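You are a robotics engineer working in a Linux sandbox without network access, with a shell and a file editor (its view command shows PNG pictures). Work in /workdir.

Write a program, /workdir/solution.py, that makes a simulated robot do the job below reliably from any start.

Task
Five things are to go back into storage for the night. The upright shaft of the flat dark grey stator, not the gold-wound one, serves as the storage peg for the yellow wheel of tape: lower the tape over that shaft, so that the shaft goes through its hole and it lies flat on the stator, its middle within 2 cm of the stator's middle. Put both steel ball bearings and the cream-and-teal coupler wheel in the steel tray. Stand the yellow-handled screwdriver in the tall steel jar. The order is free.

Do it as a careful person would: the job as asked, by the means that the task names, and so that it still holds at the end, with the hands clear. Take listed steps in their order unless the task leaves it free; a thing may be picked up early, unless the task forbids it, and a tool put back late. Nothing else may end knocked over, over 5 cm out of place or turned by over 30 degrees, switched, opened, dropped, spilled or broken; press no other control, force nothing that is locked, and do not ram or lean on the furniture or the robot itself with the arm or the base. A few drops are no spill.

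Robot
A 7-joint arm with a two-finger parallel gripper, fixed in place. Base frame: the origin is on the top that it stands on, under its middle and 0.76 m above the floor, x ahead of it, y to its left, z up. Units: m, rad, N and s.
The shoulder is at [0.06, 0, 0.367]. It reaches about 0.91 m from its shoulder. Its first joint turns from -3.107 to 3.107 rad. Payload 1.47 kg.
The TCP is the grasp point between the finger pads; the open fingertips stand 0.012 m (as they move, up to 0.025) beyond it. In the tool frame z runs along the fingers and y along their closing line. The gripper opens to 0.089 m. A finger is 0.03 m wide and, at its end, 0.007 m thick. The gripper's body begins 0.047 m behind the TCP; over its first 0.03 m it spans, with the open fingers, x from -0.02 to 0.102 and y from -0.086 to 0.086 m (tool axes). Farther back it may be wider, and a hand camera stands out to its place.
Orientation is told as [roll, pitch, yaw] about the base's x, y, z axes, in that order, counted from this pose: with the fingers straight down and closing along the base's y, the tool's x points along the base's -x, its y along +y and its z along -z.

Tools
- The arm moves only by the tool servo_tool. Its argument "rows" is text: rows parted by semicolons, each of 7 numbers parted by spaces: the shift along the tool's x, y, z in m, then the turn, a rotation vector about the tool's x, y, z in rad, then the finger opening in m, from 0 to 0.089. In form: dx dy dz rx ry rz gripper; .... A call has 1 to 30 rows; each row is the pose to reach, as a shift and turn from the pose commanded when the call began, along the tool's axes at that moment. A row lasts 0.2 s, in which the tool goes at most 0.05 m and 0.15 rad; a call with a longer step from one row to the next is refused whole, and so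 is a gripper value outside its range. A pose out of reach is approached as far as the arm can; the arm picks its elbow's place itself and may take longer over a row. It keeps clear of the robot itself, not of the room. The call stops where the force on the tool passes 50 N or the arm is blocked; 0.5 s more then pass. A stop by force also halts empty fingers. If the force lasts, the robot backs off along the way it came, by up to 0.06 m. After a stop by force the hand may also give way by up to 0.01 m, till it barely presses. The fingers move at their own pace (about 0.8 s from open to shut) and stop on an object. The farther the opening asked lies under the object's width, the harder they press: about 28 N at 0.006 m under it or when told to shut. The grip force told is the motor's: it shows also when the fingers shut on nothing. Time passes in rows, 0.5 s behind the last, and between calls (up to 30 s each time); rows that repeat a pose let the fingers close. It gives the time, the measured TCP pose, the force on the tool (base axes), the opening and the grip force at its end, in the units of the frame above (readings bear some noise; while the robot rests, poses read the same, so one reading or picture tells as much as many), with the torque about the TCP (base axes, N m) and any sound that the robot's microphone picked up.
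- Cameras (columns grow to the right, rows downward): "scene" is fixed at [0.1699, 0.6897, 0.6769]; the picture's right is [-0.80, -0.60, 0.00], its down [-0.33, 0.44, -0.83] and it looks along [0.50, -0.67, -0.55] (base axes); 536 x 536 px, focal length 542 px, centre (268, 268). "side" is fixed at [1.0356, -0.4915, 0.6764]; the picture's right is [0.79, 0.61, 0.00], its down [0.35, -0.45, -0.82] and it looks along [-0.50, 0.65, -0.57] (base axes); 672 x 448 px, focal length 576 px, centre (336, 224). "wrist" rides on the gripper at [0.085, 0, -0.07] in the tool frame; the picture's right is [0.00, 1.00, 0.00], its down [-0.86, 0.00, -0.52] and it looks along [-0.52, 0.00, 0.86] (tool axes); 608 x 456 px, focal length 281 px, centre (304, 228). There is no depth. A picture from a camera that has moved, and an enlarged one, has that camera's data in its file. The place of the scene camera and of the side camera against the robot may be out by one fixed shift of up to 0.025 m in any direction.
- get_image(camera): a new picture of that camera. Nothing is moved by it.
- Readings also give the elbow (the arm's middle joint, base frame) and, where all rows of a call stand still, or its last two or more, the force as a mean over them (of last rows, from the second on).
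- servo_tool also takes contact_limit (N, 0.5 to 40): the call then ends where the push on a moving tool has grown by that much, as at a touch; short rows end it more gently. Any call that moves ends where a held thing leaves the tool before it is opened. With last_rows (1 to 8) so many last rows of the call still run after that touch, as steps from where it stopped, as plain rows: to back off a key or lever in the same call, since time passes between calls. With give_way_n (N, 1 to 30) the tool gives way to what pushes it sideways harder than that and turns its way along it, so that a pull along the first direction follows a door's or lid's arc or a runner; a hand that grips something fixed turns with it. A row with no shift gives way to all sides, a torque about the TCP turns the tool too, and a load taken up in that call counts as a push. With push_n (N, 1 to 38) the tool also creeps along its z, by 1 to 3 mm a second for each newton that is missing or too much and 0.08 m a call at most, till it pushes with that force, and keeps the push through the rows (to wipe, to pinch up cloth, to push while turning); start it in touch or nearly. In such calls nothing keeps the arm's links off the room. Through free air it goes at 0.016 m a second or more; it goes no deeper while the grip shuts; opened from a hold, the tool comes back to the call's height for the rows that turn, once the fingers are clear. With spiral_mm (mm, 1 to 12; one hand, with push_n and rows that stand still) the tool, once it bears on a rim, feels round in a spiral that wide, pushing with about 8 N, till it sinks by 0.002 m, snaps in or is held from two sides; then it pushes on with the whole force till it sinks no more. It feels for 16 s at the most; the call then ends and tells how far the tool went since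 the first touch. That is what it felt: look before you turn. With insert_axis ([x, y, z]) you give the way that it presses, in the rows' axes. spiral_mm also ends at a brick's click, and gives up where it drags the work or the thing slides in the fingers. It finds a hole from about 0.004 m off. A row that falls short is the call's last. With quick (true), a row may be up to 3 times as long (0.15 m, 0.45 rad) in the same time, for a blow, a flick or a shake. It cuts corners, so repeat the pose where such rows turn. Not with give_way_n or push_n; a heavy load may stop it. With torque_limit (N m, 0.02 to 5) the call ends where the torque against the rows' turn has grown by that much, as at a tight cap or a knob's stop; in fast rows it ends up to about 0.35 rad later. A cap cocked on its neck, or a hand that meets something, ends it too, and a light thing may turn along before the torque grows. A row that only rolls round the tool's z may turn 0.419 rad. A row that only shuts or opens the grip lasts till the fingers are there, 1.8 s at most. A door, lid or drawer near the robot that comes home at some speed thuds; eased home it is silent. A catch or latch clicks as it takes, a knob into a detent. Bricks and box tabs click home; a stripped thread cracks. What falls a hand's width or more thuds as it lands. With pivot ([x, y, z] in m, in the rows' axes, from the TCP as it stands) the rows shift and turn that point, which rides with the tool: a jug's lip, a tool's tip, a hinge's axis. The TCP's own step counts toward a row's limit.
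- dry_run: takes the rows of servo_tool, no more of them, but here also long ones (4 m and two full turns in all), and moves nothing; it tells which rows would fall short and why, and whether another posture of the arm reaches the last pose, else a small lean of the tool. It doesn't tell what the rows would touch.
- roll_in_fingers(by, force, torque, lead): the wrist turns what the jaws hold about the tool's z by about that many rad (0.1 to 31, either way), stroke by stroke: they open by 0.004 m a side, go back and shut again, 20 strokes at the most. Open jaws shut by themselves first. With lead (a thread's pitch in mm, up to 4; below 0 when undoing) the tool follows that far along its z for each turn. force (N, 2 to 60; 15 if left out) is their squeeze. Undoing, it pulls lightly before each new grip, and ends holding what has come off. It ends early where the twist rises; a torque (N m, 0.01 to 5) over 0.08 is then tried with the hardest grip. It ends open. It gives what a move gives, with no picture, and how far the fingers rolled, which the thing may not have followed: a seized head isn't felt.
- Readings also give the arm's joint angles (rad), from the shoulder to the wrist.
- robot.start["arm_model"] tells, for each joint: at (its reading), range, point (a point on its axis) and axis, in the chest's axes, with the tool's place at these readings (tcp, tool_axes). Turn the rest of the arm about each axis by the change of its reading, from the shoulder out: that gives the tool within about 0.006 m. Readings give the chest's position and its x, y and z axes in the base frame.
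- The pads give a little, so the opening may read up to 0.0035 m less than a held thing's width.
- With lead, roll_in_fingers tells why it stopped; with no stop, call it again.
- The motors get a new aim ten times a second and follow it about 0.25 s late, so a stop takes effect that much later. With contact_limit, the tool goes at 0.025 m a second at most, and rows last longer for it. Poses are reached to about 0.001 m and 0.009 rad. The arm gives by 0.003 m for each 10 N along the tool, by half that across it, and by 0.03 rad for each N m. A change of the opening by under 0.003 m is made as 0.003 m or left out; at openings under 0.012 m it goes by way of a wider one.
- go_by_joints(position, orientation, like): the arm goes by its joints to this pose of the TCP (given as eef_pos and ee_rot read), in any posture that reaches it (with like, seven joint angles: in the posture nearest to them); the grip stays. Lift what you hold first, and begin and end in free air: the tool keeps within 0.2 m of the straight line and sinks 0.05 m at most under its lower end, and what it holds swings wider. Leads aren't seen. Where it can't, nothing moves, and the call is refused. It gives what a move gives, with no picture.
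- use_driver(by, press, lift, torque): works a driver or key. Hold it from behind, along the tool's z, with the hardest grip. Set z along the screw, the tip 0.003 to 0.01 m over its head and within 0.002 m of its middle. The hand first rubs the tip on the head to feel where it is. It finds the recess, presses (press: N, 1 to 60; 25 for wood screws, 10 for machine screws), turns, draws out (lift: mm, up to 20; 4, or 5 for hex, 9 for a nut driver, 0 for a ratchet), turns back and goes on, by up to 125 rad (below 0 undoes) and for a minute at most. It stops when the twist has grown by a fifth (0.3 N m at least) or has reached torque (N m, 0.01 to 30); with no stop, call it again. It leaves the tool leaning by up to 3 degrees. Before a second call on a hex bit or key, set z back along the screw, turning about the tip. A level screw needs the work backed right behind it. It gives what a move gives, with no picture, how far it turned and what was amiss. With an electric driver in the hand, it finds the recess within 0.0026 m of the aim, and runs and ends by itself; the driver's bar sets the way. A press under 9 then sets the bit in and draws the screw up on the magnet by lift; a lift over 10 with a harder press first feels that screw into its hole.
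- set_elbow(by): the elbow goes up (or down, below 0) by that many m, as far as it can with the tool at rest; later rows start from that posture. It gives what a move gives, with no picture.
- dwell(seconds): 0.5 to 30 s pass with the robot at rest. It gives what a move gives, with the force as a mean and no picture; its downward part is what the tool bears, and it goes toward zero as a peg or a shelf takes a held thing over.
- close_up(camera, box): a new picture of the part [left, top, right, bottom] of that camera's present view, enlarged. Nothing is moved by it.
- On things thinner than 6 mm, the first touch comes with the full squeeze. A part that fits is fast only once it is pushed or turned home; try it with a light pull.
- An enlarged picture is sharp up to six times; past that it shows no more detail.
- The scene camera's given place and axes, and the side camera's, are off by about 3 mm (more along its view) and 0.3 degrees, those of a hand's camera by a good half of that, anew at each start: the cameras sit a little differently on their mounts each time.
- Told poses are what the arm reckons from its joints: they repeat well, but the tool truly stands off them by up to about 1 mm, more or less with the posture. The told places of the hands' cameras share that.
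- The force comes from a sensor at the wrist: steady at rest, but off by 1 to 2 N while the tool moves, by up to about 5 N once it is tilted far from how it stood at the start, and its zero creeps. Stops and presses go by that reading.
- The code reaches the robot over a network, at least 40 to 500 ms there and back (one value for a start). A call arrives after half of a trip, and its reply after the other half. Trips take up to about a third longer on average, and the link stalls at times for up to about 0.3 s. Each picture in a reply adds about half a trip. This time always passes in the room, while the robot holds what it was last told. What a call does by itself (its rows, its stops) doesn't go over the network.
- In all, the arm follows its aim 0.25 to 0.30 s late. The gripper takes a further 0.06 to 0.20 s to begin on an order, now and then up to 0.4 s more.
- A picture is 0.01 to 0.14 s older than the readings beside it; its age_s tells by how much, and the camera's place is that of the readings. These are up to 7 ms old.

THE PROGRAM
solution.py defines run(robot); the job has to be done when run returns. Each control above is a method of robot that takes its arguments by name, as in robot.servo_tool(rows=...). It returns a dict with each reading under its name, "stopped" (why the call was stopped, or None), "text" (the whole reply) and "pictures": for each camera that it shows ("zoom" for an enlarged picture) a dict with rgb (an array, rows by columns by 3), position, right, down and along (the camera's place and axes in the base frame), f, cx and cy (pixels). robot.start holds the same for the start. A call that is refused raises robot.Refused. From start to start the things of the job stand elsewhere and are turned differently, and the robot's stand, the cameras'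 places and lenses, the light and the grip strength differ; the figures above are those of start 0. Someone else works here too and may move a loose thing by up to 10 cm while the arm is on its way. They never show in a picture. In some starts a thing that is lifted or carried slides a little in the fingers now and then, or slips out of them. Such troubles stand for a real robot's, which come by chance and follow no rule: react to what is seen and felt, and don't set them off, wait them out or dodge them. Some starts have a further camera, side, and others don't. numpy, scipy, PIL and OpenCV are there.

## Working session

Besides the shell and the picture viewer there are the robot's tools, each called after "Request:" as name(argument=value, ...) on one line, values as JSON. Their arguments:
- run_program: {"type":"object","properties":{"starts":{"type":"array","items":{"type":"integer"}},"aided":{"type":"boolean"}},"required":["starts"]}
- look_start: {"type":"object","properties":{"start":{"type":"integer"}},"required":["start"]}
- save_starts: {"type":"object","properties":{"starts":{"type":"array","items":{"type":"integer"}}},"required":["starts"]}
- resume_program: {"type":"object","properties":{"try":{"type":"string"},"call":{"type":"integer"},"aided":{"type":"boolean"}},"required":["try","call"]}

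Start 0 reads:
time_s: 0.0
eef_pos: [0.4147, -0.2064, 0.397]
ee_rot: [0.001, 0.0, 0.0]
wrist_force: [0.0, 0.0, 0.0]
ft_torque: [0.0, 0.0, 0.0]
finger_gap: 0.0889
gripper_force: 0.1
joint angles: [-0.92, -0.25, 0.349, 2.084, 0.089, 1.293, 2.538]
elbow: [0.0599, 0.0301, 0.6629]
chest position: [0.0, 0.0002, 0.367]
chest axes: [[1.0, 0.0, 0.0], [0.0, 1.0, 0.0], [0.0, 0.0, 1.0]]
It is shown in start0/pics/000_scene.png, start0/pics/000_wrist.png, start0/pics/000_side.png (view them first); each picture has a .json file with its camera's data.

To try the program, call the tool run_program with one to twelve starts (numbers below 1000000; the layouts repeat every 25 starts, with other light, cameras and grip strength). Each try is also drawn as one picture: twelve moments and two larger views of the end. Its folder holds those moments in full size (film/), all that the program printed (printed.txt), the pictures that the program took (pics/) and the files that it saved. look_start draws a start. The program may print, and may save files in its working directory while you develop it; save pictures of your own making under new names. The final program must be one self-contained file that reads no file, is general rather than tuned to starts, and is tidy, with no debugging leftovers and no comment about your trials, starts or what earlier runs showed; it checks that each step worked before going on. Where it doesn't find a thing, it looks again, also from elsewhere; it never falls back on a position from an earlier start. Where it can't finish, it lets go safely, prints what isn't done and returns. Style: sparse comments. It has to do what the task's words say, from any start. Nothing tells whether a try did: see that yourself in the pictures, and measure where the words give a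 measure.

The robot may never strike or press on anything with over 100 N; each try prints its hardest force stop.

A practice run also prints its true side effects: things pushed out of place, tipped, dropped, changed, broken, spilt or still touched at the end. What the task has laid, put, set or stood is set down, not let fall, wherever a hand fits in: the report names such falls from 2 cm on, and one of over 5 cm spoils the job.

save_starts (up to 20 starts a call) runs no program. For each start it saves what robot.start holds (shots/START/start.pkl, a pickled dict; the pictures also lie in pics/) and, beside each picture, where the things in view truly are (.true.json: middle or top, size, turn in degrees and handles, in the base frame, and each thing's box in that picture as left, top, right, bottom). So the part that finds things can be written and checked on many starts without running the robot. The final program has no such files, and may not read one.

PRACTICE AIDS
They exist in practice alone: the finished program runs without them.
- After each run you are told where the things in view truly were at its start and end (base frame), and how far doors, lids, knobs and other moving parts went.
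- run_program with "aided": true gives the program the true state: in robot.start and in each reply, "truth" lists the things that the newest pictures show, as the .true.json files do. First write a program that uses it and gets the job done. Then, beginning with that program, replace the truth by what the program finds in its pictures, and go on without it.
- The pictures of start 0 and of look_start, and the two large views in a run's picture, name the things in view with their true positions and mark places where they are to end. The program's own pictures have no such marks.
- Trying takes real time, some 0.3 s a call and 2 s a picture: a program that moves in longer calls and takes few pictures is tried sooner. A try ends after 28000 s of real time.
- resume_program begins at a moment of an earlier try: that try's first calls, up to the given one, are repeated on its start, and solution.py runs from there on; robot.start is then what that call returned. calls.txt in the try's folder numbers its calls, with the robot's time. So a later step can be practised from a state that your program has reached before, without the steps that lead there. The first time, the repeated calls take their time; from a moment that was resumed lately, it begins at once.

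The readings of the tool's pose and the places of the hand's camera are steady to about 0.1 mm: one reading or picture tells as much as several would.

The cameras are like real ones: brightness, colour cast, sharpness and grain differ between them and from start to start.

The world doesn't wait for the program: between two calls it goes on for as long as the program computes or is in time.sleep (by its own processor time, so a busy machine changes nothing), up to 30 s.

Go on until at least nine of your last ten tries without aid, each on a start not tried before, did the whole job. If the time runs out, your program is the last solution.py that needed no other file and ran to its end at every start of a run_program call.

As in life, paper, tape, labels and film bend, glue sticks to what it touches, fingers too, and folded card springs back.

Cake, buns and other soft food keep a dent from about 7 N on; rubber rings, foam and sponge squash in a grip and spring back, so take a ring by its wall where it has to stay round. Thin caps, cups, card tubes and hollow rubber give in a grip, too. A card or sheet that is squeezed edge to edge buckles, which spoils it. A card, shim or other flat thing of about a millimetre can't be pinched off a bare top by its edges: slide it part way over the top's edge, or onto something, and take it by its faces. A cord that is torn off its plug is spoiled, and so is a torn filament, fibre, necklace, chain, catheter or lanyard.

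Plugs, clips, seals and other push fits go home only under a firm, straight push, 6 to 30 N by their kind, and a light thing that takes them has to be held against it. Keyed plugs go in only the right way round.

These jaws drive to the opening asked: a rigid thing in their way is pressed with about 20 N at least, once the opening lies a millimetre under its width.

```bash
cd /workdir; ls -laR . | head -50; cat start0/pics/*.json; nproc; free -g; python3 -V; pip list 2>/dev/null
```

```text
.:
total 16
drwxr-xr-x  4 agent agent 4096 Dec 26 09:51 .
drwxr-xr-x 22 root  root  4096 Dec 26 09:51 ..
drwxr-xr-x  2 agent agent 4096 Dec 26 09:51 pics
drwxr-xr-x  3 agent agent 4096 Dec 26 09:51 start0

./pics:
total 8
drwxr-xr-x 2 agent agent 4096 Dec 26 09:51 .
drwxr-xr-x 4 agent agent 4096 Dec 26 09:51 ..

./start0:
total 12
drwxr-xr-x 3 agent agent 4096 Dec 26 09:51 .
drwxr-xr-x 4 agent agent 4096 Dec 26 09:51 ..
drwxr-xr-x 2 agent agent 4096 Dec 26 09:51 pics

./start0/pics:
total 1340
drwxr-xr-x 2 agent agent   4096 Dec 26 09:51 .
drwxr-xr-x 3 agent agent   4096 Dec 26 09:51 ..
-rw-r--r-- 1 agent agent    199 Jan  1  1970 000_scene.json
-rw-r--r-- 1 agent agent 409757 Jan  1  1970 000_scene.png
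-rw-r--r-- 1 agent agent    196 Jan  1  1970 000_side.json
-rw-r--r-- 1 agent agent 579393 Jan  1  1970 000_side.png
-rw-r--r-- 1 agent agent    196 Jan  1  1970 000_wrist.json
-rw-r--r-- 1 agent agent 355429 Jan  1  1970 000_wrist.png
{"position": [0.1699, 0.6897, 0.6769], "right": [-0.8023, -0.5969, 0.0], "down": [-0.3308, 0.4447, -0.8323], "along": [0.4968, -0.6678, -0.5543], "f": 541.6, "cx": 268.0, "cy": 268.0, "age_s": 0.044}{"position": [1.0356, -0.4915, 0.6764], "right": [0.7913, 0.6114, 0.0], "down": [0.3508, -0.454, -0.819], "along": [-0.5007, 0.6482, -0.5737], "f": 576.1, "cx": 336.0, "cy": 224.0, "age_s": 0.047}{"position": [0.3307, -0.2073, 0.4671], "right": [0.0011, 1.0, 0.0012], "down": [0.8553, -0.0016, 0.5182], "along": [0.5182, 0.0005, -0.8553], "f": 281.2, "cx": 304.0, "cy": 228.0, "age_s": 0.025}2
               total        used        free      shared  buff/cache   available
Mem:               3           0           3           0           0           3
Swap:              0           0           0
Python 3.13.15
```

View /workdir/start0/pics/000_scene.png

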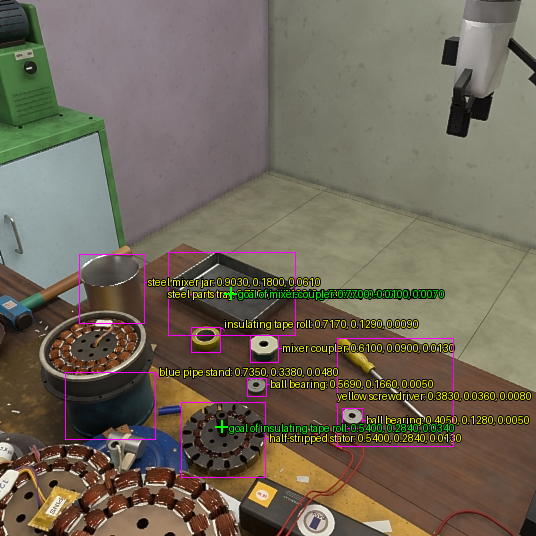

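View /workdir/start0/pics/000_wrist.png

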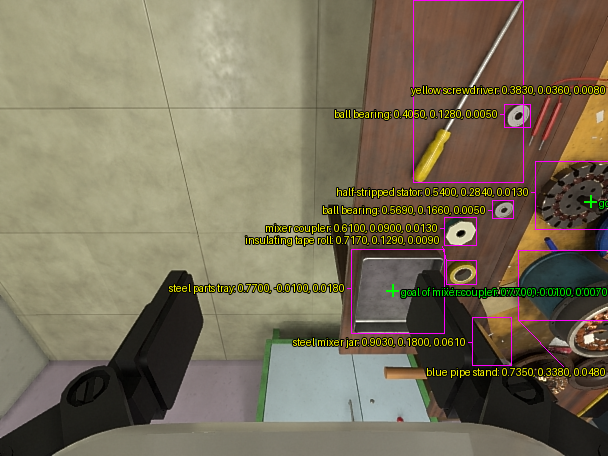

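View /workdir/start0/pics/000_side.png

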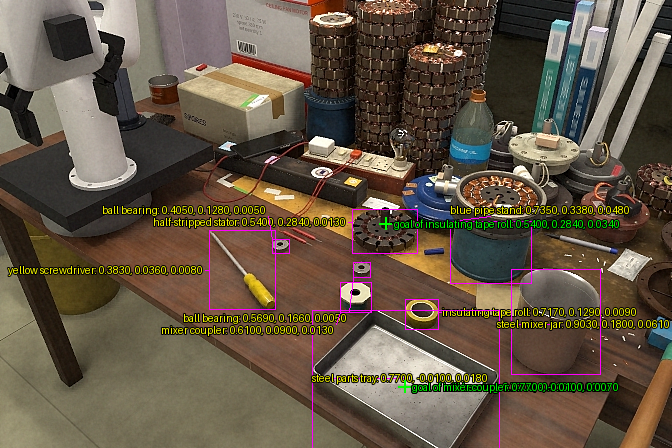

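Request:
save_starts(starts=[0,1,2,3,4,5,6,7,8,9,10,11,12,13,14,15,16,17,18,19])

```text
shots/0: start.pkl, pics/000_scene.true.json, pics/000_wrist.true.json, pics/000_side.true.json
shots/1: start.pkl, pics/000_scene.true.json, pics/000_wrist.true.json, pics/000_side.true.json
shots/2: start.pkl, pics/000_scene.true.json, pics/000_wrist.true.json, pics/000_side.true.json
shots/3: start.pkl, pics/000_scene.true.json, pics/000_wrist.true.json, pics/000_side.true.json
shots/4: start.pkl, pics/000_scene.true.json, pics/000_wrist.true.json, pics/000_side.true.json
shots/5: start.pkl, pics/000_scene.true.json, pics/000_wrist.true.json, pics/000_side.true.json
shots/6: start.pkl, pics/000_scene.true.json, pics/000_wrist.true.json, pics/000_side.true.json
shots/7: start.pkl, pics/000_scene.true.json, pics/000_wrist.true.json, pics/000_side.true.json
shots/8: start.pkl, pics/000_scene.true.json, pics/000_wrist.true.json, pics/000_side.true.json
shots/9: start.pkl, pics/000_scene.true.json, pics/000_wrist.true.json, pics/000_side.true.json
shots/10: start.pkl, pics/000_scene.true.json, pics/000_wrist.true.json, pics/000_side.true.json
shots/11: start.pkl, pics/000_scene.true.json, pics/000_wrist.true.json, pics/000_side.true.json
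shots/12: start.pkl, pics/000_scene.true.json, pics/000_wrist.true.json, pics/000_side.true.json
shots/13: start.pkl, pics/000_scene.true.json, pics/000_wrist.true.json, pics/000_side.true.json
shots/14: start.pkl, pics/000_scene.true.json, pics/000_wrist.true.json, pics/000_side.true.json
shots/15: start.pkl, pics/000_scene.true.json, pics/000_wrist.true.json, pics/000_side.true.json
shots/16: start.pkl, pics/000_scene.true.json, pics/000_wrist.true.json, pics/000_side.true.json
shots/17: start.pkl, pics/000_scene.true.json, pics/000_wrist.true.json, pics/000_side.true.json
shots/18: start.pkl, pics/000_scene.true.json, pics/000_wrist.true.json, pics/000_side.true.json
shots/19: start.pkl, pics/000_scene.true.json, pics/000_wrist.true.json, pics/000_side.true.json
```

```bash
cd /workdir; python3 -c "
import numpy, scipy, PIL, cv2
print(numpy.__version__, scipy.__version__, PIL.__version__, cv2.__version__)
"; python3 -c "import matplotlib" ; python3 -c "import sklearn"; python3 -c "import torch"; which gcc g++ cc; ls
```

```text
2.3.5 1.16.1 12.3.0 4.12.0
pics
shots
start0Traceback (most recent call last):
  File "<string>", line 1, in <module>
    import matplotlib
ModuleNotFoundError: No module named 'matplotlib'
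Traceback (most recent call last):
  File "<string>", line 1, in <module>
    import sklearn
ModuleNotFoundError: No module named 'sklearn'
Traceback (most recent call last):
  File "<string>", line 1, in <module>
    import torch
ModuleNotFoundError: No module named 'torch'
which: no gcc in (/usr/local/sbin:/usr/local/bin:/usr/sbin:/usr/bin:/sbin:/bin)
which: no g++ in (/usr/local/sbin:/usr/local/bin:/usr/sbin:/usr/bin:/sbin:/bin)
which: no cc in (/usr/local/sbin:/usr/local/bin:/usr/sbin:/usr/bin:/sbin:/bin)
```

```bash
cd /workdir; ls -la shots/0 shots/0/pics; cat shots/0/pics/000_scene.true.json; echo; python3 -c "
import pickle
s=pickle.load(open('shots/0/start.pkl','rb'))
for k,v in s.items():
    if k=='pictures':
        for c,p in v.items(): print(c,{a:(b if a!='rgb' else b.shape) for a,b in p.items()})
    else: print(k,v)
"
```

```text
shots/0:
total 2552
drwxr-xr-x  3 agent agent    4096 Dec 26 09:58 .
drwxr-xr-x 22 agent agent    4096 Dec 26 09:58 ..
drwxr-xr-x  2 agent agent    4096 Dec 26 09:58 pics
-rw-r--r--  1 agent agent 2599858 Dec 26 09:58 start.pkl

shots/0/pics:
total 1348
drwxr-xr-x 2 agent agent   4096 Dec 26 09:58 .
drwxr-xr-x 3 agent agent   4096 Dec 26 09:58 ..
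-rw-r--r-- 1 agent agent    199 Jan  1  1970 000_scene.json
-rw-r--r-- 1 agent agent 409984 Jan  1  1970 000_scene.png
-rw-r--r-- 1 agent agent   1590 Jan  1  1970 000_scene.true.json
-rw-r--r-- 1 agent agent    196 Jan  1  1970 000_side.json
-rw-r--r-- 1 agent agent 575064 Jan  1  1970 000_side.png
-rw-r--r-- 1 agent agent   1592 Jan  1  1970 000_side.true.json
-rw-r--r-- 1 agent agent    196 Jan  1  1970 000_wrist.json
-rw-r--r-- 1 agent agent 355724 Jan  1  1970 000_wrist.png
-rw-r--r-- 1 agent agent   1590 Jan  1  1970 000_wrist.true.json
{"time_s": 0.0, "things": [{"name": "insulating tape roll", "centre": [0.717, 0.129, 0.009], "size": [0.053, 0.05, 0.018], "yaw": -71.0, "tilt": 0, "foot_top_z": [0.0, 0.018], "box": [191, 327, 220, 352]}, {"name": "half-stripped stator", "centre": [0.54, 0.284, 0.013], "size": [0.126, 0.126, 0.025], "yaw": 8.0, "tilt": 0, "foot_top_z": [0.0, 0.025], "box": [181, 402, 265, 477]}, {"name": "ball bearing", "centre": [0.569, 0.166, 0.005], "size": [0.032, 0.032, 0.01], "yaw": -114.0, "tilt": 0, "foot_top_z": [0.0, 0.01], "box": [247, 378, 266, 396]}, {"name": "steel parts tray", "centre": [0.77, -0.01, 0.018], "size": [0.16, 0.22, 0.035], "yaw": 90.0, "tilt": 0, "foot_top_z": [0.0, 0.035], "box": [168, 252, 295, 335]}, {"name": "ball bearing", "centre": [0.405, 0.128, 0.005], "size": [0.032, 0.032, 0.01], "yaw": -16.0, "tilt": 0, "foot_top_z": [0.0, 0.01], "box": [342, 408, 362, 428]}, {"name": "mixer coupler", "centre": [0.61, 0.09, 0.013], "size": [0.052, 0.052, 0.026], "yaw": -118.0, "tilt": 0, "foot_top_z": [0.0, 0.026], "box": [250, 335, 278, 362]}, {"name": "yellow screwdriver", "centre": [0.383, 0.036, 0.008], "size": [0.023, 0.02, 0.269], "yaw": 70.0, "tilt": 92, "foot_top_z": [-0.007, 0.023], "box": [337, 338, 453, 446]}, {"name":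 "steel mixer jar", "centre": [0.903, 0.18, 0.061], "size": [0.11, 0.105, 0.122], "yaw": 6.0, "tilt": 0, "foot_top_z": [0.0, 0.122], "box": [79, 254, 144, 323]}, {"name": "blue pipe stand", "centre": [0.735, 0.338, 0.048], "size": [0.136, 0.133, 0.095], "yaw": 0.0, "tilt": 0, "foot_top_z": [0.0, 0.095], "box": [65, 372, 155, 439]}]}
stopped None
text time_s: 0.0
eef_pos: [0.4147, -0.2064, 0.397]
ee_rot: [0.001, 0.0, 0.0]
wrist_force: [0.0, 0.0, 0.0]
ft_torque: [0.0, 0.0, 0.0]
finger_gap: 0.0889
gripper_force: 0.1
joint angles: [-0.92, -0.25, 0.349, 2.084, 0.089, 1.293, 2.538]
elbow: [0.0599, 0.0301, 0.6629]
chest position: [0.0, 0.0002, 0.367]
chest axes: [[1.0, 0.0, 0.0], [0.0, 1.0, 0.0], [0.0, 0.0, 1.0]]
time_s 0.0
eef_pos [0.4147, -0.2064, 0.397]
ee_rot [0.001, 0.0, 0.0]
wrist_force [0.0, 0.0, 0.0]
ft_torque [0.0, 0.0, 0.0]
finger_gap 0.0889
gripper_force 0.1
joint angles [-0.92, -0.25, 0.349, 2.084, 0.089, 1.293, 2.538]
elbow [0.0599, 0.0301, 0.6629]
chest position [0.0, 0.0002, 0.367]
chest axes [[1.0, 0.0, 0.0], [0.0, 1.0, 0.0], [0.0, 0.0, 1.0]]
scene {'position': array([0.1699, 0.6897, 0.6769]), 'right': array([-0.8023, -0.5969,  0.    ]), 'down': array([-0.3308,  0.4447, -0.8323]), 'along': array([ 0.4968, -0.6678, -0.5543]), 'f': 541.6, 'cx': 268.0, 'cy': 268.0, 'age_s': 0.044, 'rgb': (536, 536, 3)}
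wrist {'position': array([ 0.3307, -0.2073,  0.4671]), 'right': array([0.0011, 1.    , 0.0012]), 'down': array([ 0.8553, -0.0016,  0.5182]), 'along': array([ 5.182e-01,  5.000e-04, -8.553e-01]), 'f': 281.2, 'cx': 304.0, 'cy': 228.0, 'age_s': 0.025, 'rgb': (456, 608, 3)}
side {'position': array([ 1.0356, -0.4915,  0.6764]), 'right': array([0.7913, 0.6114, 0.    ]), 'down': array([ 0.3508, -0.454 , -0.819 ]), 'along': array([-0.5007,  0.6482, -0.5737]), 'f': 576.1, 'cx': 336.0, 'cy': 224.0, 'age_s': 0.047, 'rgb': (448, 672, 3)}
arm_model {'at': [-0.91996, -0.24888, 0.34924, 2.0834, 0.08919, 1.29364, 2.53684], 'range': [[-3.05433, 3.05433], [-2.02458, 2.05949], [-3.05433, 3.05433], [-0.05236, 3.15905], [-3.05433, 3.05433], [-1.65806, 3.10669], [-3.05433, 3.05433]], 'point': [[0.06, 0.0, 0.0], [0.06, 0.0, 0.0], [0.0163, 0.0574, 0.284], [0.0595, 0.0303, 0.2962], [0.3518, -0.1634, 0.2767], [0.3518, -0.1634, 0.2767], [0.4144, -0.2065, 0.1797]], 'axis': [[0.0, 0.0, 1.0], [0.7956, 0.6059, 0.0], [-0.1492, 0.196, 0.9692], [0.5466, 0.8332, -0.0843], [0.7913, -0.5468, -0.2736], [0.5688, 0.8225, 0.0014], [0.0008, 0.0011, -1.0]], 'slides': [False, False, False, False, False, False, False], 'tcp': [0.4145, -0.2064, 0.0299], 'tool_axes': [[-1.0, 0.0003, -0.0008], [0.0003, 1.0, 0.0011], [0.0008, 0.0011, -1.0]]}
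```

Request:
save_starts(starts=[20,21,22,23,24,25,26,27,28,29,30,31,32,33,34,35,36,37,38,39])

```text
shots/20: start.pkl, pics/000_scene.true.json, pics/000_wrist.true.json, pics/000_side.true.json
shots/21: start.pkl, pics/000_scene.true.json, pics/000_wrist.true.json, pics/000_side.true.json
shots/22: start.pkl, pics/000_scene.true.json, pics/000_wrist.true.json, pics/000_side.true.json
shots/23: start.pkl, pics/000_scene.true.json, pics/000_wrist.true.json, pics/000_side.true.json
shots/24: start.pkl, pics/000_scene.true.json, pics/000_wrist.true.json, pics/000_side.true.json
shots/25: start.pkl, pics/000_scene.true.json, pics/000_wrist.true.json, pics/000_side.true.json
shots/26: start.pkl, pics/000_scene.true.json, pics/000_wrist.true.json, pics/000_side.true.json
shots/27: start.pkl, pics/000_scene.true.json, pics/000_wrist.true.json, pics/000_side.true.json
shots/28: start.pkl, pics/000_scene.true.json, pics/000_wrist.true.json, pics/000_side.true.json
shots/29: start.pkl, pics/000_scene.true.json, pics/000_wrist.true.json, pics/000_side.true.json
shots/30: start.pkl, pics/000_scene.true.json, pics/000_wrist.true.json, pics/000_side.true.json
shots/31: start.pkl, pics/000_scene.true.json, pics/000_wrist.true.json, pics/000_side.true.json
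shots/32: start.pkl, pics/000_scene.true.json, pics/000_wrist.true.json, pics/000_side.true.json
shots/33: start.pkl, pics/000_scene.true.json, pics/000_wrist.true.json, pics/000_side.true.json
shots/34: start.pkl, pics/000_scene.true.json, pics/000_wrist.true.json, pics/000_side.true.json
shots/35: start.pkl, pics/000_scene.true.json, pics/000_wrist.true.json, pics/000_side.true.json
shots/36: start.pkl, pics/000_scene.true.json, pics/000_wrist.true.json, pics/000_side.true.json
shots/37: start.pkl, pics/000_scene.true.json, pics/000_wrist.true.json, pics/000_side.true.json
shots/38: start.pkl, pics/000_scene.true.json, pics/000_wrist.true.json, pics/000_side.true.json
shots/39: start.pkl, pics/000_scene.true.json, pics/000_wrist.true.json, pics/000_side.true.json
```

```bash
cd /workdir; mkdir -p dev; cat > dev/lst.py <<'E'
import json,glob,pickle,sys,os
import numpy as np
for s in range(40):
    if not os.path.exists(f'shots/{s}'): continue
    st=pickle.load(open(f'shots/{s}/start.pkl','rb'))
    print('==',s,st['eef_pos'],st['ee_rot'],list(st['pictures']),np.round(st['pictures']['scene']['position'],2), st['chest position'])
    seen={}
    for f in sorted(glob.glob(f'shots/{s}/pics/*.true.json')):
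        for t in json.load(open(f))['things']:
            seen[(t['name'],tuple(t['centre']))]=t
    for k in sorted(seen):
        t=seen[k]; print('   ',t['name'],t['centre'],t['size'],t['yaw'],t['tilt'])
E
python3 dev/lst.py | head -270
```

```text
== 0 [0.4147, -0.2064, 0.397] [0.001, 0.0, 0.0] ['scene', 'wrist', 'side'] [0.17 0.69 0.68] [0.0, 0.0002, 0.367]
    ball bearing [0.405, 0.128, 0.005] [0.032, 0.032, 0.01] -16.0 0
    ball bearing [0.569, 0.166, 0.005] [0.032, 0.032, 0.01] -114.0 0
    blue pipe stand [0.735, 0.338, 0.048] [0.136, 0.133, 0.095] 0.0 0
    half-stripped stator [0.54, 0.284, 0.013] [0.126, 0.126, 0.025] 8.0 0
    insulating tape roll [0.717, 0.129, 0.009] [0.053, 0.05, 0.018] -71.0 0
    mixer coupler [0.61, 0.09, 0.013] [0.052, 0.052, 0.026] -118.0 0
    steel mixer jar [0.903, 0.18, 0.061] [0.11, 0.105, 0.122] 6.0 0
    steel parts tray [0.77, -0.01, 0.018] [0.16, 0.22, 0.035] 90.0 0
    yellow screwdriver [0.383, 0.036, 0.008] [0.023, 0.02, 0.269] 70.0 92
== 1 [0.3623, 0.0351, 0.4145] [0.002, -0.002, 0.002] ['scene', 'wrist', 'side'] [ 1.04 -0.33  0.76] [-0.0001, -0.0001, 0.367]
    ball bearing [0.488, 0.16, 0.005] [0.032, 0.032, 0.01] -80.0 0
    ball bearing [0.56, 0.085, 0.005] [0.032, 0.032, 0.01] -15.0 0
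    blue pipe stand [0.685, 0.338, 0.048] [0.136, 0.133, 0.095] 0.0 0
    half-stripped stator [0.49, 0.284, 0.013] [0.126, 0.126, 0.025] 8.0 0
    insulating tape roll [0.657, 0.151, 0.009] [0.053, 0.05, 0.018] -172.0 0
    mixer coupler [0.541, -0.049, 0.013] [0.052, 0.052, 0.026] -163.0 0
    steel mixer jar [0.837, 0.182, 0.061] [0.11, 0.105, 0.122] -169.0 0
    steel parts tray [0.753, 0.003, 0.018] [0.16, 0.22, 0.035] 97.0 0
    test probe [0.366, 0.168, 0.003] [0.008, 0.007, 0.072] 90.0 90
    test probe [0.373, 0.188, 0.003] [0.008, 0.007, 0.072] 90.0 90
    yellow screwdriver [0.333, 0.036, 0.008] [0.023, 0.02, 0.269] 70.0 92
== 2 [0.3914, 0.3632, 0.3968] [0.0, 0.0, 0.0] ['scene', 'wrist', 'side'] [ 1.06 -0.23  0.86] [0.0001, 0.0, 0.367]
    110 mm eight-pole stator [0.248, 0.563, 0.289] [0.11, 0.11, 0.028] 0.0 0
    130 mm burnt stator [0.382, 0.58, 0.237] [0.13, 0.13, 0.025] 94.0 0
    130 mm burnt stator [0.384, 0.58, 0.312] [0.13, 0.13, 0.025] 46.0 0
    130 mm old stator [0.383, 0.58, 0.262] [0.13, 0.13, 0.025] -133.0 0
    130 mm old stator [0.383, 0.581, 0.287] [0.13, 0.13, 0.025] 10.0 0
    130 mm rewound stator [0.384, 0.58, 0.338] [0.13, 0.13, 0.028] 0.0 0
    ball bearing [0.371, 0.154, 0.005] [0.032, 0.032, 0.01] -41.0 0
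    ball bearing [0.466, 0.129, 0.005] [0.032, 0.032, 0.01] -78.0 0
    blue pipe stand [0.785, 0.338, 0.048] [0.136, 0.133, 0.095] 0.0 0
    half-stripped stator [0.598, 0.187, 0.013] [0.126, 0.126, 0.025] 93.0 0
    insulating tape roll [0.726, 0.201, 0.009] [0.053, 0.05, 0.018] -160.0 0
    mixer coupler [0.624, 0.043, 0.013] [0.052, 0.052, 0.026] -172.0 0
    split pin packet [0.5, 0.574, 0.278] [0.028, 0.034, 0.007] 20.0 0
    steel mixer jar [0.84, 0.148, 0.062] [0.11, 0.105, 0.122] 0.0 2
    steel parts tray [0.839, -0.028, 0.018] [0.16, 0.22, 0.035] 108.0 0
    yellow screwdriver [0.433, 0.036, 0.008] [0.023, 0.02, 0.269] 70.0 92
== 3 [0.4112, -0.1834, 0.4198] [0.0, 0.0, 0.0] ['scene', 'wrist', 'side'] [0.06 0.62 0.72] [-0.0001, -0.0, 0.3668]
    ball bearing [0.498, 0.173, 0.005] [0.032, 0.032, 0.01] 172.0 0
    ball bearing [0.622, 0.234, 0.005] [0.032, 0.032, 0.01] -167.0 0
    blue pipe stand [0.685, 0.338, 0.048] [0.136, 0.133, 0.095] 0.0 0
    half-stripped stator [0.49, 0.284, 0.013] [0.126, 0.126, 0.025] 8.0 0
    insulating tape roll [0.624, 0.155, 0.009] [0.053, 0.05, 0.018] -84.0 0
    mixer coupler [0.561, 0.052, 0.013] [0.052, 0.052, 0.026] 49.0 0
    steel mixer jar [0.863, 0.151, 0.061] [0.11, 0.105, 0.122] -160.0 0
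    steel parts tray [0.72, -0.01, 0.018] [0.16, 0.22, 0.035] 90.0 0
    yellow screwdriver [0.333, 0.036, 0.008] [0.023, 0.02, 0.269] 70.0 92
== 4 [0.4445, 0.1285, 0.3346] [0.0, 0.0, 0.0] ['scene', 'wrist', 'side'] [ 1.18 -0.19  0.76] [0.0001, -0.0, 0.367]
    ball bearing [0.402, 0.129, 0.005] [0.032, 0.032, 0.01] 40.0 0
    ball bearing [0.606, 0.062, 0.005] [0.032, 0.032, 0.01] 65.0 0Traceback (most recent call last):
  File "/workdir/dev/lst.py", line 12, in <module>
    t=seen[k]; print('   ',t['name'],t['centre'],t['size'],t['yaw'],t['tilt'])
                                                 ~^^^^^^^^
KeyError: 'size'
```

```bash
cd /workdir; cat > dev/lst.py <<'E'
import json,glob,pickle,sys,os
import numpy as np
N=['ball bearing','half-stripped stator','insulating tape roll','mixer coupler','steel mixer jar','steel parts tray','yellow screwdriver','blue pipe stand']
oth=set()
for s in range(25):
    st=pickle.load(open(f'shots/{s}/start.pkl','rb'))
    print('==',s,st['eef_pos'],list(st['pictures']),np.round(st['pictures']['scene']['position'],2),np.round(st['pictures']['side']['position'],2) if 'side' in st['pictures'] else None)
    seen={}
    for f in sorted(glob.glob(f'shots/{s}/pics/*.true.json')):
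        for t in json.load(open(f))['things']:
            if 'size' not in t: oth.add(str({k:v for k,v in t.items() if k!='box'})); continue
            seen[(t['name'],tuple(t['centre']))]=t
    o=''
    for k in sorted(seen):
        t=seen[k]
        if t['name'] in N: o+=' %s(%.3f,%.3f%s)'%(t['name'].split()[-1],t['centre'][0],t['centre'][1], (',%d'%t['yaw'] if t['name'] in (N[5],N[6]) else '')+(' T%d'%t['tilt'] if t['tilt'] not in (0,92) else ''))
        else: oth.add(t['name'])
    print(o)
for o in sorted(oth): print(o)
E
python3 dev/lst.py
```

```text
== 0 [0.4147, -0.2064, 0.397] ['scene', 'wrist', 'side'] [0.17 0.69 0.68] [ 1.04 -0.49  0.68]
 bearing(0.405,0.128) bearing(0.569,0.166) stand(0.735,0.338) stator(0.540,0.284) roll(0.717,0.129) coupler(0.610,0.090) jar(0.903,0.180) tray(0.770,-0.010,90) screwdriver(0.383,0.036,70)
== 1 [0.3623, 0.0351, 0.4145] ['scene', 'wrist', 'side'] [ 1.04 -0.33  0.76] [0.17 1.04 0.97]
 bearing(0.488,0.160) bearing(0.560,0.085) stand(0.685,0.338) stator(0.490,0.284) roll(0.657,0.151) coupler(0.541,-0.049) jar(0.837,0.182) tray(0.753,0.003,97) screwdriver(0.333,0.036,70)
== 2 [0.3914, 0.3632, 0.3968] ['scene', 'wrist', 'side'] [ 1.06 -0.23  0.86] [ 0.45 -0.4   0.86]
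 bearing(0.371,0.154) bearing(0.466,0.129) stand(0.785,0.338) stator(0.598,0.187) roll(0.726,0.201) coupler(0.624,0.043) jar(0.840,0.148 T2) tray(0.839,-0.028,108) screwdriver(0.433,0.036,70)
== 3 [0.4112, -0.1834, 0.4198] ['scene', 'wrist', 'side'] [0.06 0.62 0.72] [ 1.07 -0.4   0.72]
 bearing(0.498,0.173) bearing(0.622,0.234) stand(0.685,0.338) stator(0.490,0.284) roll(0.624,0.155) coupler(0.561,0.052) jar(0.863,0.151) tray(0.720,-0.010,90) screwdriver(0.333,0.036,70)
== 4 [0.4445, 0.1285, 0.3346] ['scene', 'wrist', 'side'] [ 1.18 -0.19  0.76] [ 0.47 -0.54  0.77]
 bearing(0.402,0.129) bearing(0.606,0.062) stand(0.726,0.356) stator(0.490,0.284) roll(0.643,0.187) coupler(0.585,-0.064) jar(0.868,0.170) tray(0.781,-0.011,89) screwdriver(0.333,0.036,70)
== 5 [0.3653, -0.2483, 0.3862] ['scene', 'wrist', 'side'] [ 0.99 -0.29  0.85] [-0.14  0.65  1.03]
 bearing(0.455,0.145) bearing(0.642,0.231) stand(0.685,0.338) stator(0.490,0.284) roll(0.521,0.116) coupler(0.488,-0.081) jar(0.845,0.175) tray(0.720,-0.010,90) screwdriver(0.333,0.036,70)
== 6 [0.3764, -0.2695, 0.3881] ['scene', 'wrist', 'side'] [ 1.09 -0.7   1.02] [0.89 0.48 0.92]
 bearing(0.493,-0.071) bearing(0.591,-0.009) stand(0.735,0.338) stator(0.540,0.284) roll(0.619,0.151) coupler(0.563,0.057) jar(0.890,0.180) tray(0.770,-0.010,90) screwdriver(0.383,0.036,70)
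== 7 [0.386, -0.2559, 0.4275] ['scene', 'wrist', 'side'] [ 1.36 -0.05  0.74] [ 0.51 -0.64  0.74]
 bearing(0.362,0.213) bearing(0.633,-0.042) stand(0.860,0.342 T1) stator(0.591,0.252) roll(0.732,0.211) coupler(0.727,0.122) jar(0.924,0.165) tray(0.825,-0.041,-94) screwdriver(0.433,0.036,70)
== 8 [0.148, -0.364, 0.3406] ['scene', 'wrist', 'side'] [-0.02 -0.78  0.76] [0.52 0.37 0.78]
 bearing(0.330,-0.447) bearing(0.353,-0.353) stand(0.723,-0.245) stator(0.547,-0.146) roll(0.609,-0.292) coupler(0.483,-0.268) jar(0.588,-0.657) tray(0.468,-0.511,136) screwdriver(0.261,-0.210,25)
== 9 [0.4613, 0.0343, 0.367] ['scene', 'wrist', 'side'] [ 0.22 -0.45  0.65] [ 0.91 -0.29  0.87]
 bearing(0.330,0.182) bearing(0.630,0.013) stand(0.785,0.338) stator(0.590,0.284) roll(0.737,0.161) coupler(0.636,-0.064) jar(0.840,0.148 T2) tray(0.820,-0.010,90) screwdriver(0.433,0.036,70)
== 10 [0.4539, -0.0916, 0.3531] ['scene', 'wrist', 'side'] [ 0.57 -0.58  0.72] [ 1.26 -0.13  0.72]
 bearing(0.363,0.127) bearing(0.408,-0.062) stand(0.685,0.338) stator(0.490,0.284) roll(0.628,0.173) coupler(0.518,-0.014) jar(0.869,0.174) tray(0.839,0.004,-91) screwdriver(0.333,0.036,70)
== 11 [0.3697, 0.0652, 0.4037] ['scene', 'wrist', 'side'] [ 0.6  -0.44  0.82] [ 1.31 -0.58  0.85]
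 bearing(0.370,0.133) bearing(0.538,-0.083) stand(0.785,0.338) stator(0.590,0.284) roll(0.671,0.127) coupler(0.649,0.045) jar(0.804,0.138) tray(0.820,-0.010,90) screwdriver(0.433,0.036,70)
== 12 [0.4413, 0.0155, 0.3339] ['scene', 'wrist', 'side'] [ 0.15 -0.84  0.86] [-0.12 -1.36  1.33]
 bearing(0.272,-0.044) bearing(0.487,-0.324) stand(0.653,-0.245) stator(0.477,-0.145) roll(0.261,-0.423) coupler(0.192,-0.378) jar(0.683,-0.491) tray(0.412,-0.514,-120) screwdriver(0.191,-0.210,25)
== 13 [0.4563, 0.2765, 0.4418] ['scene', 'wrist', 'side'] [ 0.86 -0.31  0.95] [ 0.39 -0.59  0.66]
 bearing(0.608,0.169) bearing(0.664,0.107) stand(0.894,0.359 T1) stator(0.590,0.284) roll(0.714,0.192) coupler(0.606,-0.080) jar(0.848,0.154 T2) tray(0.836,-0.025,72) screwdriver(0.433,0.036,70)
== 14 [0.3722, 0.1226, 0.3917] ['scene', 'wrist', 'side'] [ 1.11 -0.26  0.72] [ 0.17 -0.41  0.72]
 bearing(0.290,0.151) bearing(0.582,0.158) stand(0.735,0.338) stator(0.540,0.284) roll(0.613,0.080) coupler(0.529,-0.085) jar(0.761,0.154 T2) tray(0.770,-0.010,90) screwdriver(0.383,0.036,70)
== 15 [0.4602, -0.0498, 0.4065] ['scene', 'wrist', 'side'] [ 0.51 -0.42  0.88] [0.23 0.7  0.68]
 bearing(0.624,-0.017) bearing(0.733,0.180) stand(0.785,0.288) stator(0.594,0.182) roll(0.718,0.069) coupler(0.611,-0.108) jar(0.886,0.096) tray(0.820,-0.060,90) screwdriver(0.433,-0.014,70)
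== 16 [0.2739, 0.4249, 0.3469] ['scene', 'wrist', 'side'] [ 0.29 -0.3   0.93] [ 0.93 -0.34  0.84]
 bearing(0.273,0.199) bearing(0.608,0.162) stand(0.685,0.338) stator(0.490,0.284) roll(0.742,0.149) coupler(0.528,-0.025) jar(0.854,0.193) tray(0.719,-0.021,84) screwdriver(0.333,0.036,70)
== 17 [0.3785, -0.2663, 0.43] ['scene', 'wrist', 'side'] [ 0.87 -0.65  0.64] [1.35 0.03 0.64]
 bearing(0.509,0.097) bearing(0.668,0.116) stand(0.735,0.288) stator(0.540,0.234) roll(0.593,-0.075) coupler(0.603,0.000) jar(0.878,0.108) tray(0.770,-0.060,90) screwdriver(0.383,-0.014,70)
== 18 [0.3607, 0.0122, 0.4177] ['scene', 'wrist', 'side'] [0.85 1.04 1.01] [ 0.96 -0.68  1.01]
 bearing(0.441,-0.086) bearing(0.482,0.169) stand(0.762,0.353 T1) stator(0.490,0.284) roll(0.514,0.093) coupler(0.562,-0.074) jar(0.853,0.151) tray(0.732,-0.025,98) screwdriver(0.333,0.036,70)
== 19 [0.3562, 0.3546, 0.339] ['scene', 'wrist', 'side'] [ 0.63 -0.6   0.64] [0.44 0.9  0.64]
 bearing(0.278,0.188) bearing(0.557,0.104) stand(0.685,0.338) stator(0.490,0.284) roll(0.629,0.110) coupler(0.542,-0.003) jar(0.818,0.146) tray(0.731,-0.021,88) screwdriver(0.333,0.036,70)
== 20 [0.3965, -0.2097, 0.4103] ['scene', 'wrist', 'side'] [ 1.   -0.5   0.66] [ 0.4  -0.94  0.84]
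 bearing(0.453,0.160) bearing(0.517,0.076) stand(0.685,0.338) stator(0.490,0.284) roll(0.649,0.177) coupler(0.533,-0.080) jar(0.854,0.173) tray(0.720,-0.010,90) screwdriver(0.333,0.036,70)
== 21 [0.4388, -0.1858, 0.4023] ['scene', 'wrist', 'side'] [ 0.58 -0.61  0.66] [0.17 0.66 0.69]
 bearing(0.600,-0.007) bearing(0.772,0.173) stand(0.822,0.355) stator(0.590,0.284) roll(0.612,0.110) coupler(0.650,-0.089) jar(0.915,0.142) tray(0.820,-0.010,90) screwdriver(0.433,0.036,70)
== 22 [0.4434, -0.1336, 0.3332] ['scene', 'wrist', 'side'] [ 1.23 -0.66  0.85] [1.27 0.08 0.72]
 bearing(0.430,0.110) bearing(0.549,0.002) stand(0.685,0.338) stator(0.490,0.284) roll(0.619,0.205) coupler(0.655,0.115) jar(0.849,0.156) tray(0.720,-0.010,90) screwdriver(0.333,0.036,70)
== 23 [0.376, 0.1079, 0.3455] ['scene', 'wrist', 'side'] [ 0.83 -0.55  0.65] [ 0.13 -0.79  0.82]
 bearing(0.282,0.136) bearing(0.509,0.141) stand(0.735,0.338) stator(0.540,0.284) roll(0.682,0.128) coupler(0.595,0.018) jar(0.869,0.150) tray(0.770,-0.010,90) screwdriver(0.383,0.036,70)
== 24 [0.4696, 0.2546, 0.4021] ['scene', 'wrist', 'side'] [ 0.55 -0.53  1.2 ] [0.84 0.61 0.91]
 bearing(0.650,0.019) bearing(0.662,0.163) stand(0.832,0.353 T1) stator(0.590,0.284) roll(0.736,0.126) coupler(0.621,-0.050) jar(0.840,0.148 T2) tray(0.820,-0.010,90) screwdriver(0.433,0.036,70)
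110 mm eight-pole stator
110 mm old stator
124 mm burnt stator
124 mm rewound stator
130 mm burnt stator
130 mm old stator
130 mm rewound stator
charging cable plug
marker cap
split pin packet
test bulb
test probe
{'name': 'blue motor shaft', 'centre': [0.549, 0.415, 0.077], 'handles': [[0.542, 0.431, 0.096]], 'moves': 'turns', 'axis': [0.0, 0.0, 1.0], 'pivot': [0.542, 0.431, 0.056], 'now': -0.0, 'shut_open': [0.0, 360.0]}
{'name': 'charging cable', 'centre': [0.244, 0.256, 0.029], 'corners': [[0.295, 0.405, 0.063], [0.178, 0.184, 0.006], [0.248, 0.172, 0.002], [0.304, 0.409, 0.063]], 'top_z': 0.063}
{'name': 'slot paper offcut', 'centre': [0.291, 0.268, 0.0], 'corners': [[0.301, 0.288, 0.0], [0.27, 0.26, 0.0], [0.28, 0.248, 0.0], [0.312, 0.276, 0.0]], 'top_z': 0.001, 'own_corners': [[0.28, 0.248, 0.0], [0.312, 0.276, 0.0], [0.301, 0.288, 0.0], [0.27, 0.26, 0.0]], 'lies_open': 1.0}
{'name': 'sound bar power key', 'centre': [0.273, 0.341, 0.05], 'handles': [[0.273, 0.341, 0.052]], 'moves': 'slides', 'axis': [0.0, 0.0, -1.0], 'now': -0.0, 'shut_open': [0.0, 0.002]}
{'name': 'stator shaft', 'centre': [0.49, 0.284, 0.046], 'moves': 'slides', 'axis': [0.0, 0.0, -1.0], 'now': 0.0, 'shut_open': [0.0, 0.01]}
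{'name': 'stator shaft', 'centre': [0.54, 0.284, 0.046], 'moves': 'slides', 'axis': [0.0, 0.0, -1.0], 'now': 0.0, 'shut_open': [0.0, 0.01]}
{'name': 'stator shaft', 'centre': [0.59, 0.284, 0.046], 'moves': 'slides', 'axis': [0.0, 0.0, -1.0], 'now': 0.0, 'shut_open': [0.0, 0.01]}
{'name': 'stator shaft', 'centre': [0.594, 0.182, 0.046], 'moves': 'slides', 'axis': [0.0, 0.0, -1.0], 'now': 0.0, 'shut_open': [0.0, 0.01]}
{'name': 'test lead', 'centre': [0.31, 0.288, 0.028], 'corners': [[0.308, 0.425, 0.056], [0.308, 0.425, 0.056], [0.313, 0.169, 0.002], [0.33, 0.168, 0.003]], 'top_z': 0.056}
{'name': 'test lead', 'centre': [0.319, 0.298, 0.03], 'corners': [[0.316, 0.426, 0.056], [0.316, 0.426, 0.056], [0.32, 0.188, 0.002], [0.337, 0.188, 0.003]], 'top_z': 0.056}
{'name': 'test lead', 'centre': [0.36, 0.288, 0.028], 'corners': [[0.358, 0.425, 0.056], [0.358, 0.425, 0.056], [0.363, 0.169, 0.002], [0.38, 0.168, 0.003]], 'top_z': 0.056}
{'name': 'test lead', 'centre': [0.369, 0.298, 0.03], 'corners': [[0.366, 0.426, 0.056], [0.366, 0.426, 0.056], [0.37, 0.188, 0.002], [0.387, 0.188, 0.003]], 'top_z': 0.056}
{'name': 'test lead', 'centre': [0.41, 0.288, 0.028], 'corners': [[0.408, 0.425, 0.056], [0.408, 0.425, 0.056], [0.413, 0.169, 0.002], [0.43, 0.168, 0.003]], 'top_z': 0.056}
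{'name': 'test lead', 'centre': [0.419, 0.298, 0.03], 'corners': [[0.416, 0.426, 0.056], [0.416, 0.426, 0.056], [0.42, 0.188, 0.002], [0.437, 0.188, 0.003]], 'top_z': 0.056}
```

```bash
cd /workdir; cat > dev/mont.py <<'E'
import sys,cv2,numpy as np
def mont(files,out,cols=3,w=600,labels=None):
    ims=[]
    for i,f in enumerate(files):
        im=cv2.imread(f) if isinstance(f,str) else f
        im=cv2.resize(im,(w,int(im.shape[0]*w/im.shape[1])),interpolation=cv2.INTER_AREA if w<im.shape[1] else cv2.INTER_CUBIC)
        if labels: cv2.putText(im,str(labels[i]),(5,18),0,0.6,(0,255,255),2)
        ims.append(im)
    h=max(i.shape[0] for i in ims)
    rows=(len(ims)+cols-1)//cols
    M=np.zeros((rows*h,cols*w,3),np.uint8)
    for i,im in enumerate(ims):
        M[i//cols*h:i//cols*h+im.shape[0],i%cols*w:(i%cols+1)*w]=im
    cv2.imwrite(out,M)
if __name__=='__main__':
    out=sys.argv[1]; cols=int(sys.argv[2]); w=int(sys.argv[3]); fs=sys.argv[4:]
    mont(fs,out,cols,w,[f.replace('/pics','').replace('.png','')[-28:] for f in fs])
E
mkdir -p v; python3 dev/mont.py v/a.png 3 536 shots/{1,2,3,4,5,6}/pics/000_scene.png;  python3 dev/mont.py v/b.png 3 536 shots/{1,2,4,5,6,7}/pics/000_wrist.png
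```

```text
(no output)
```

View /workdir/v/a.png

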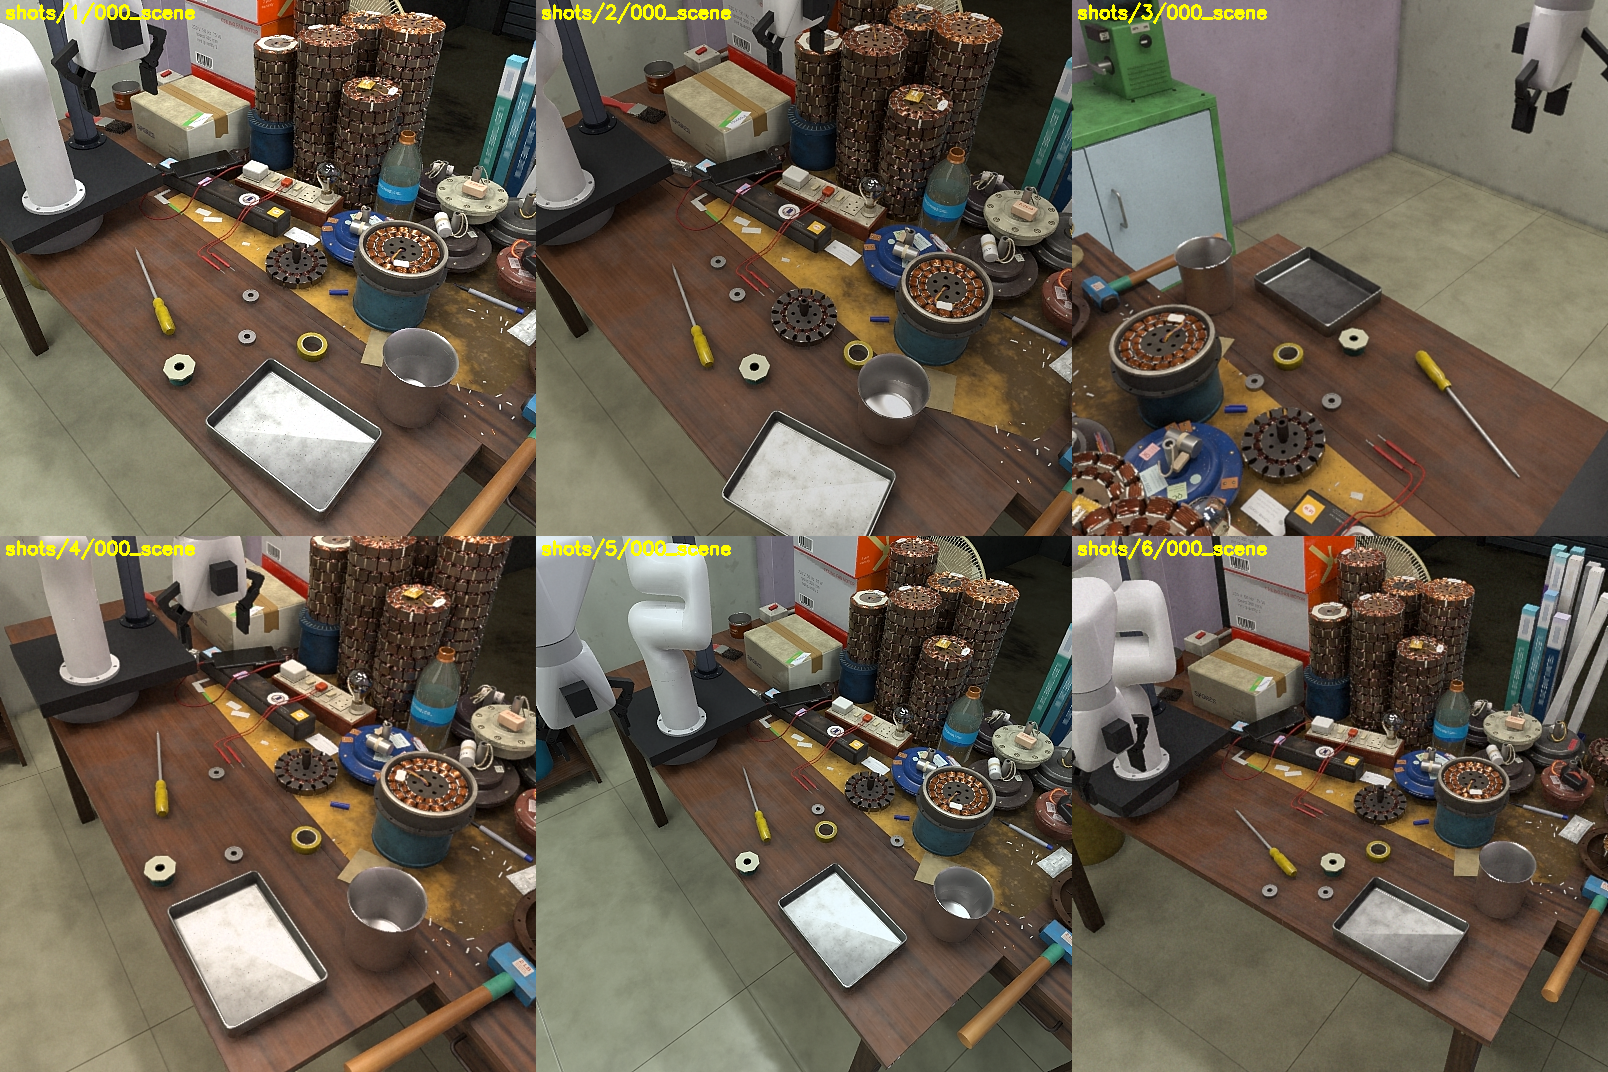

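View /workdir/v/b.png

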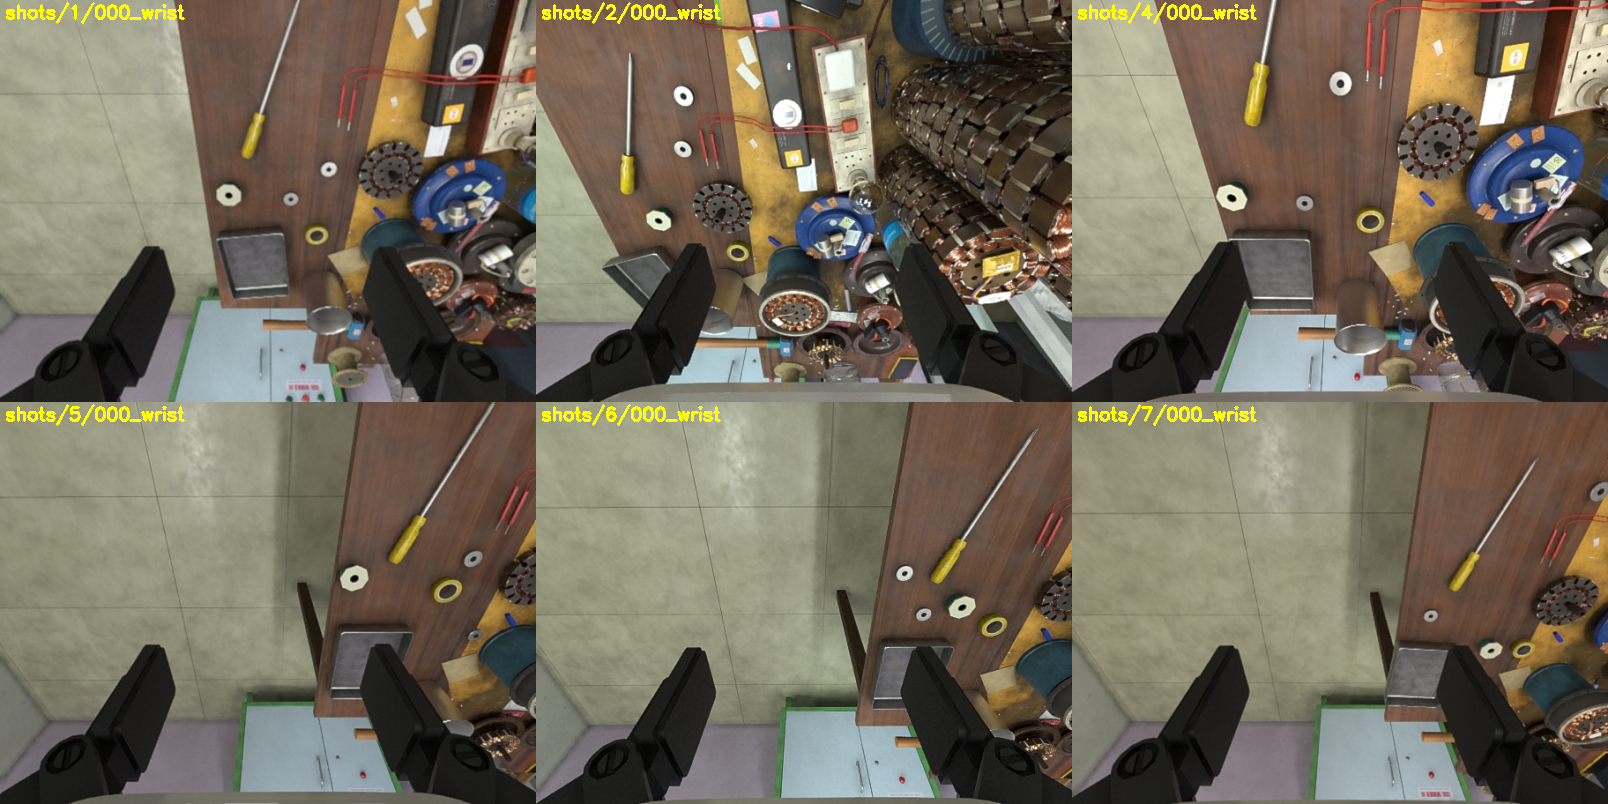

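```bash
cd /workdir; python3 dev/mont.py v/a.png 3 536 shots/8/pics/000_{scene,side,wrist}.png shots/12/pics/000_{scene,side,wrist}.png;  python3 dev/mont.py v/b.png 4 450 shots/{7,9,10,11,13,14,15,16,18,19,21,24}/pics/000_scene.png
```

```text
(no output)
```

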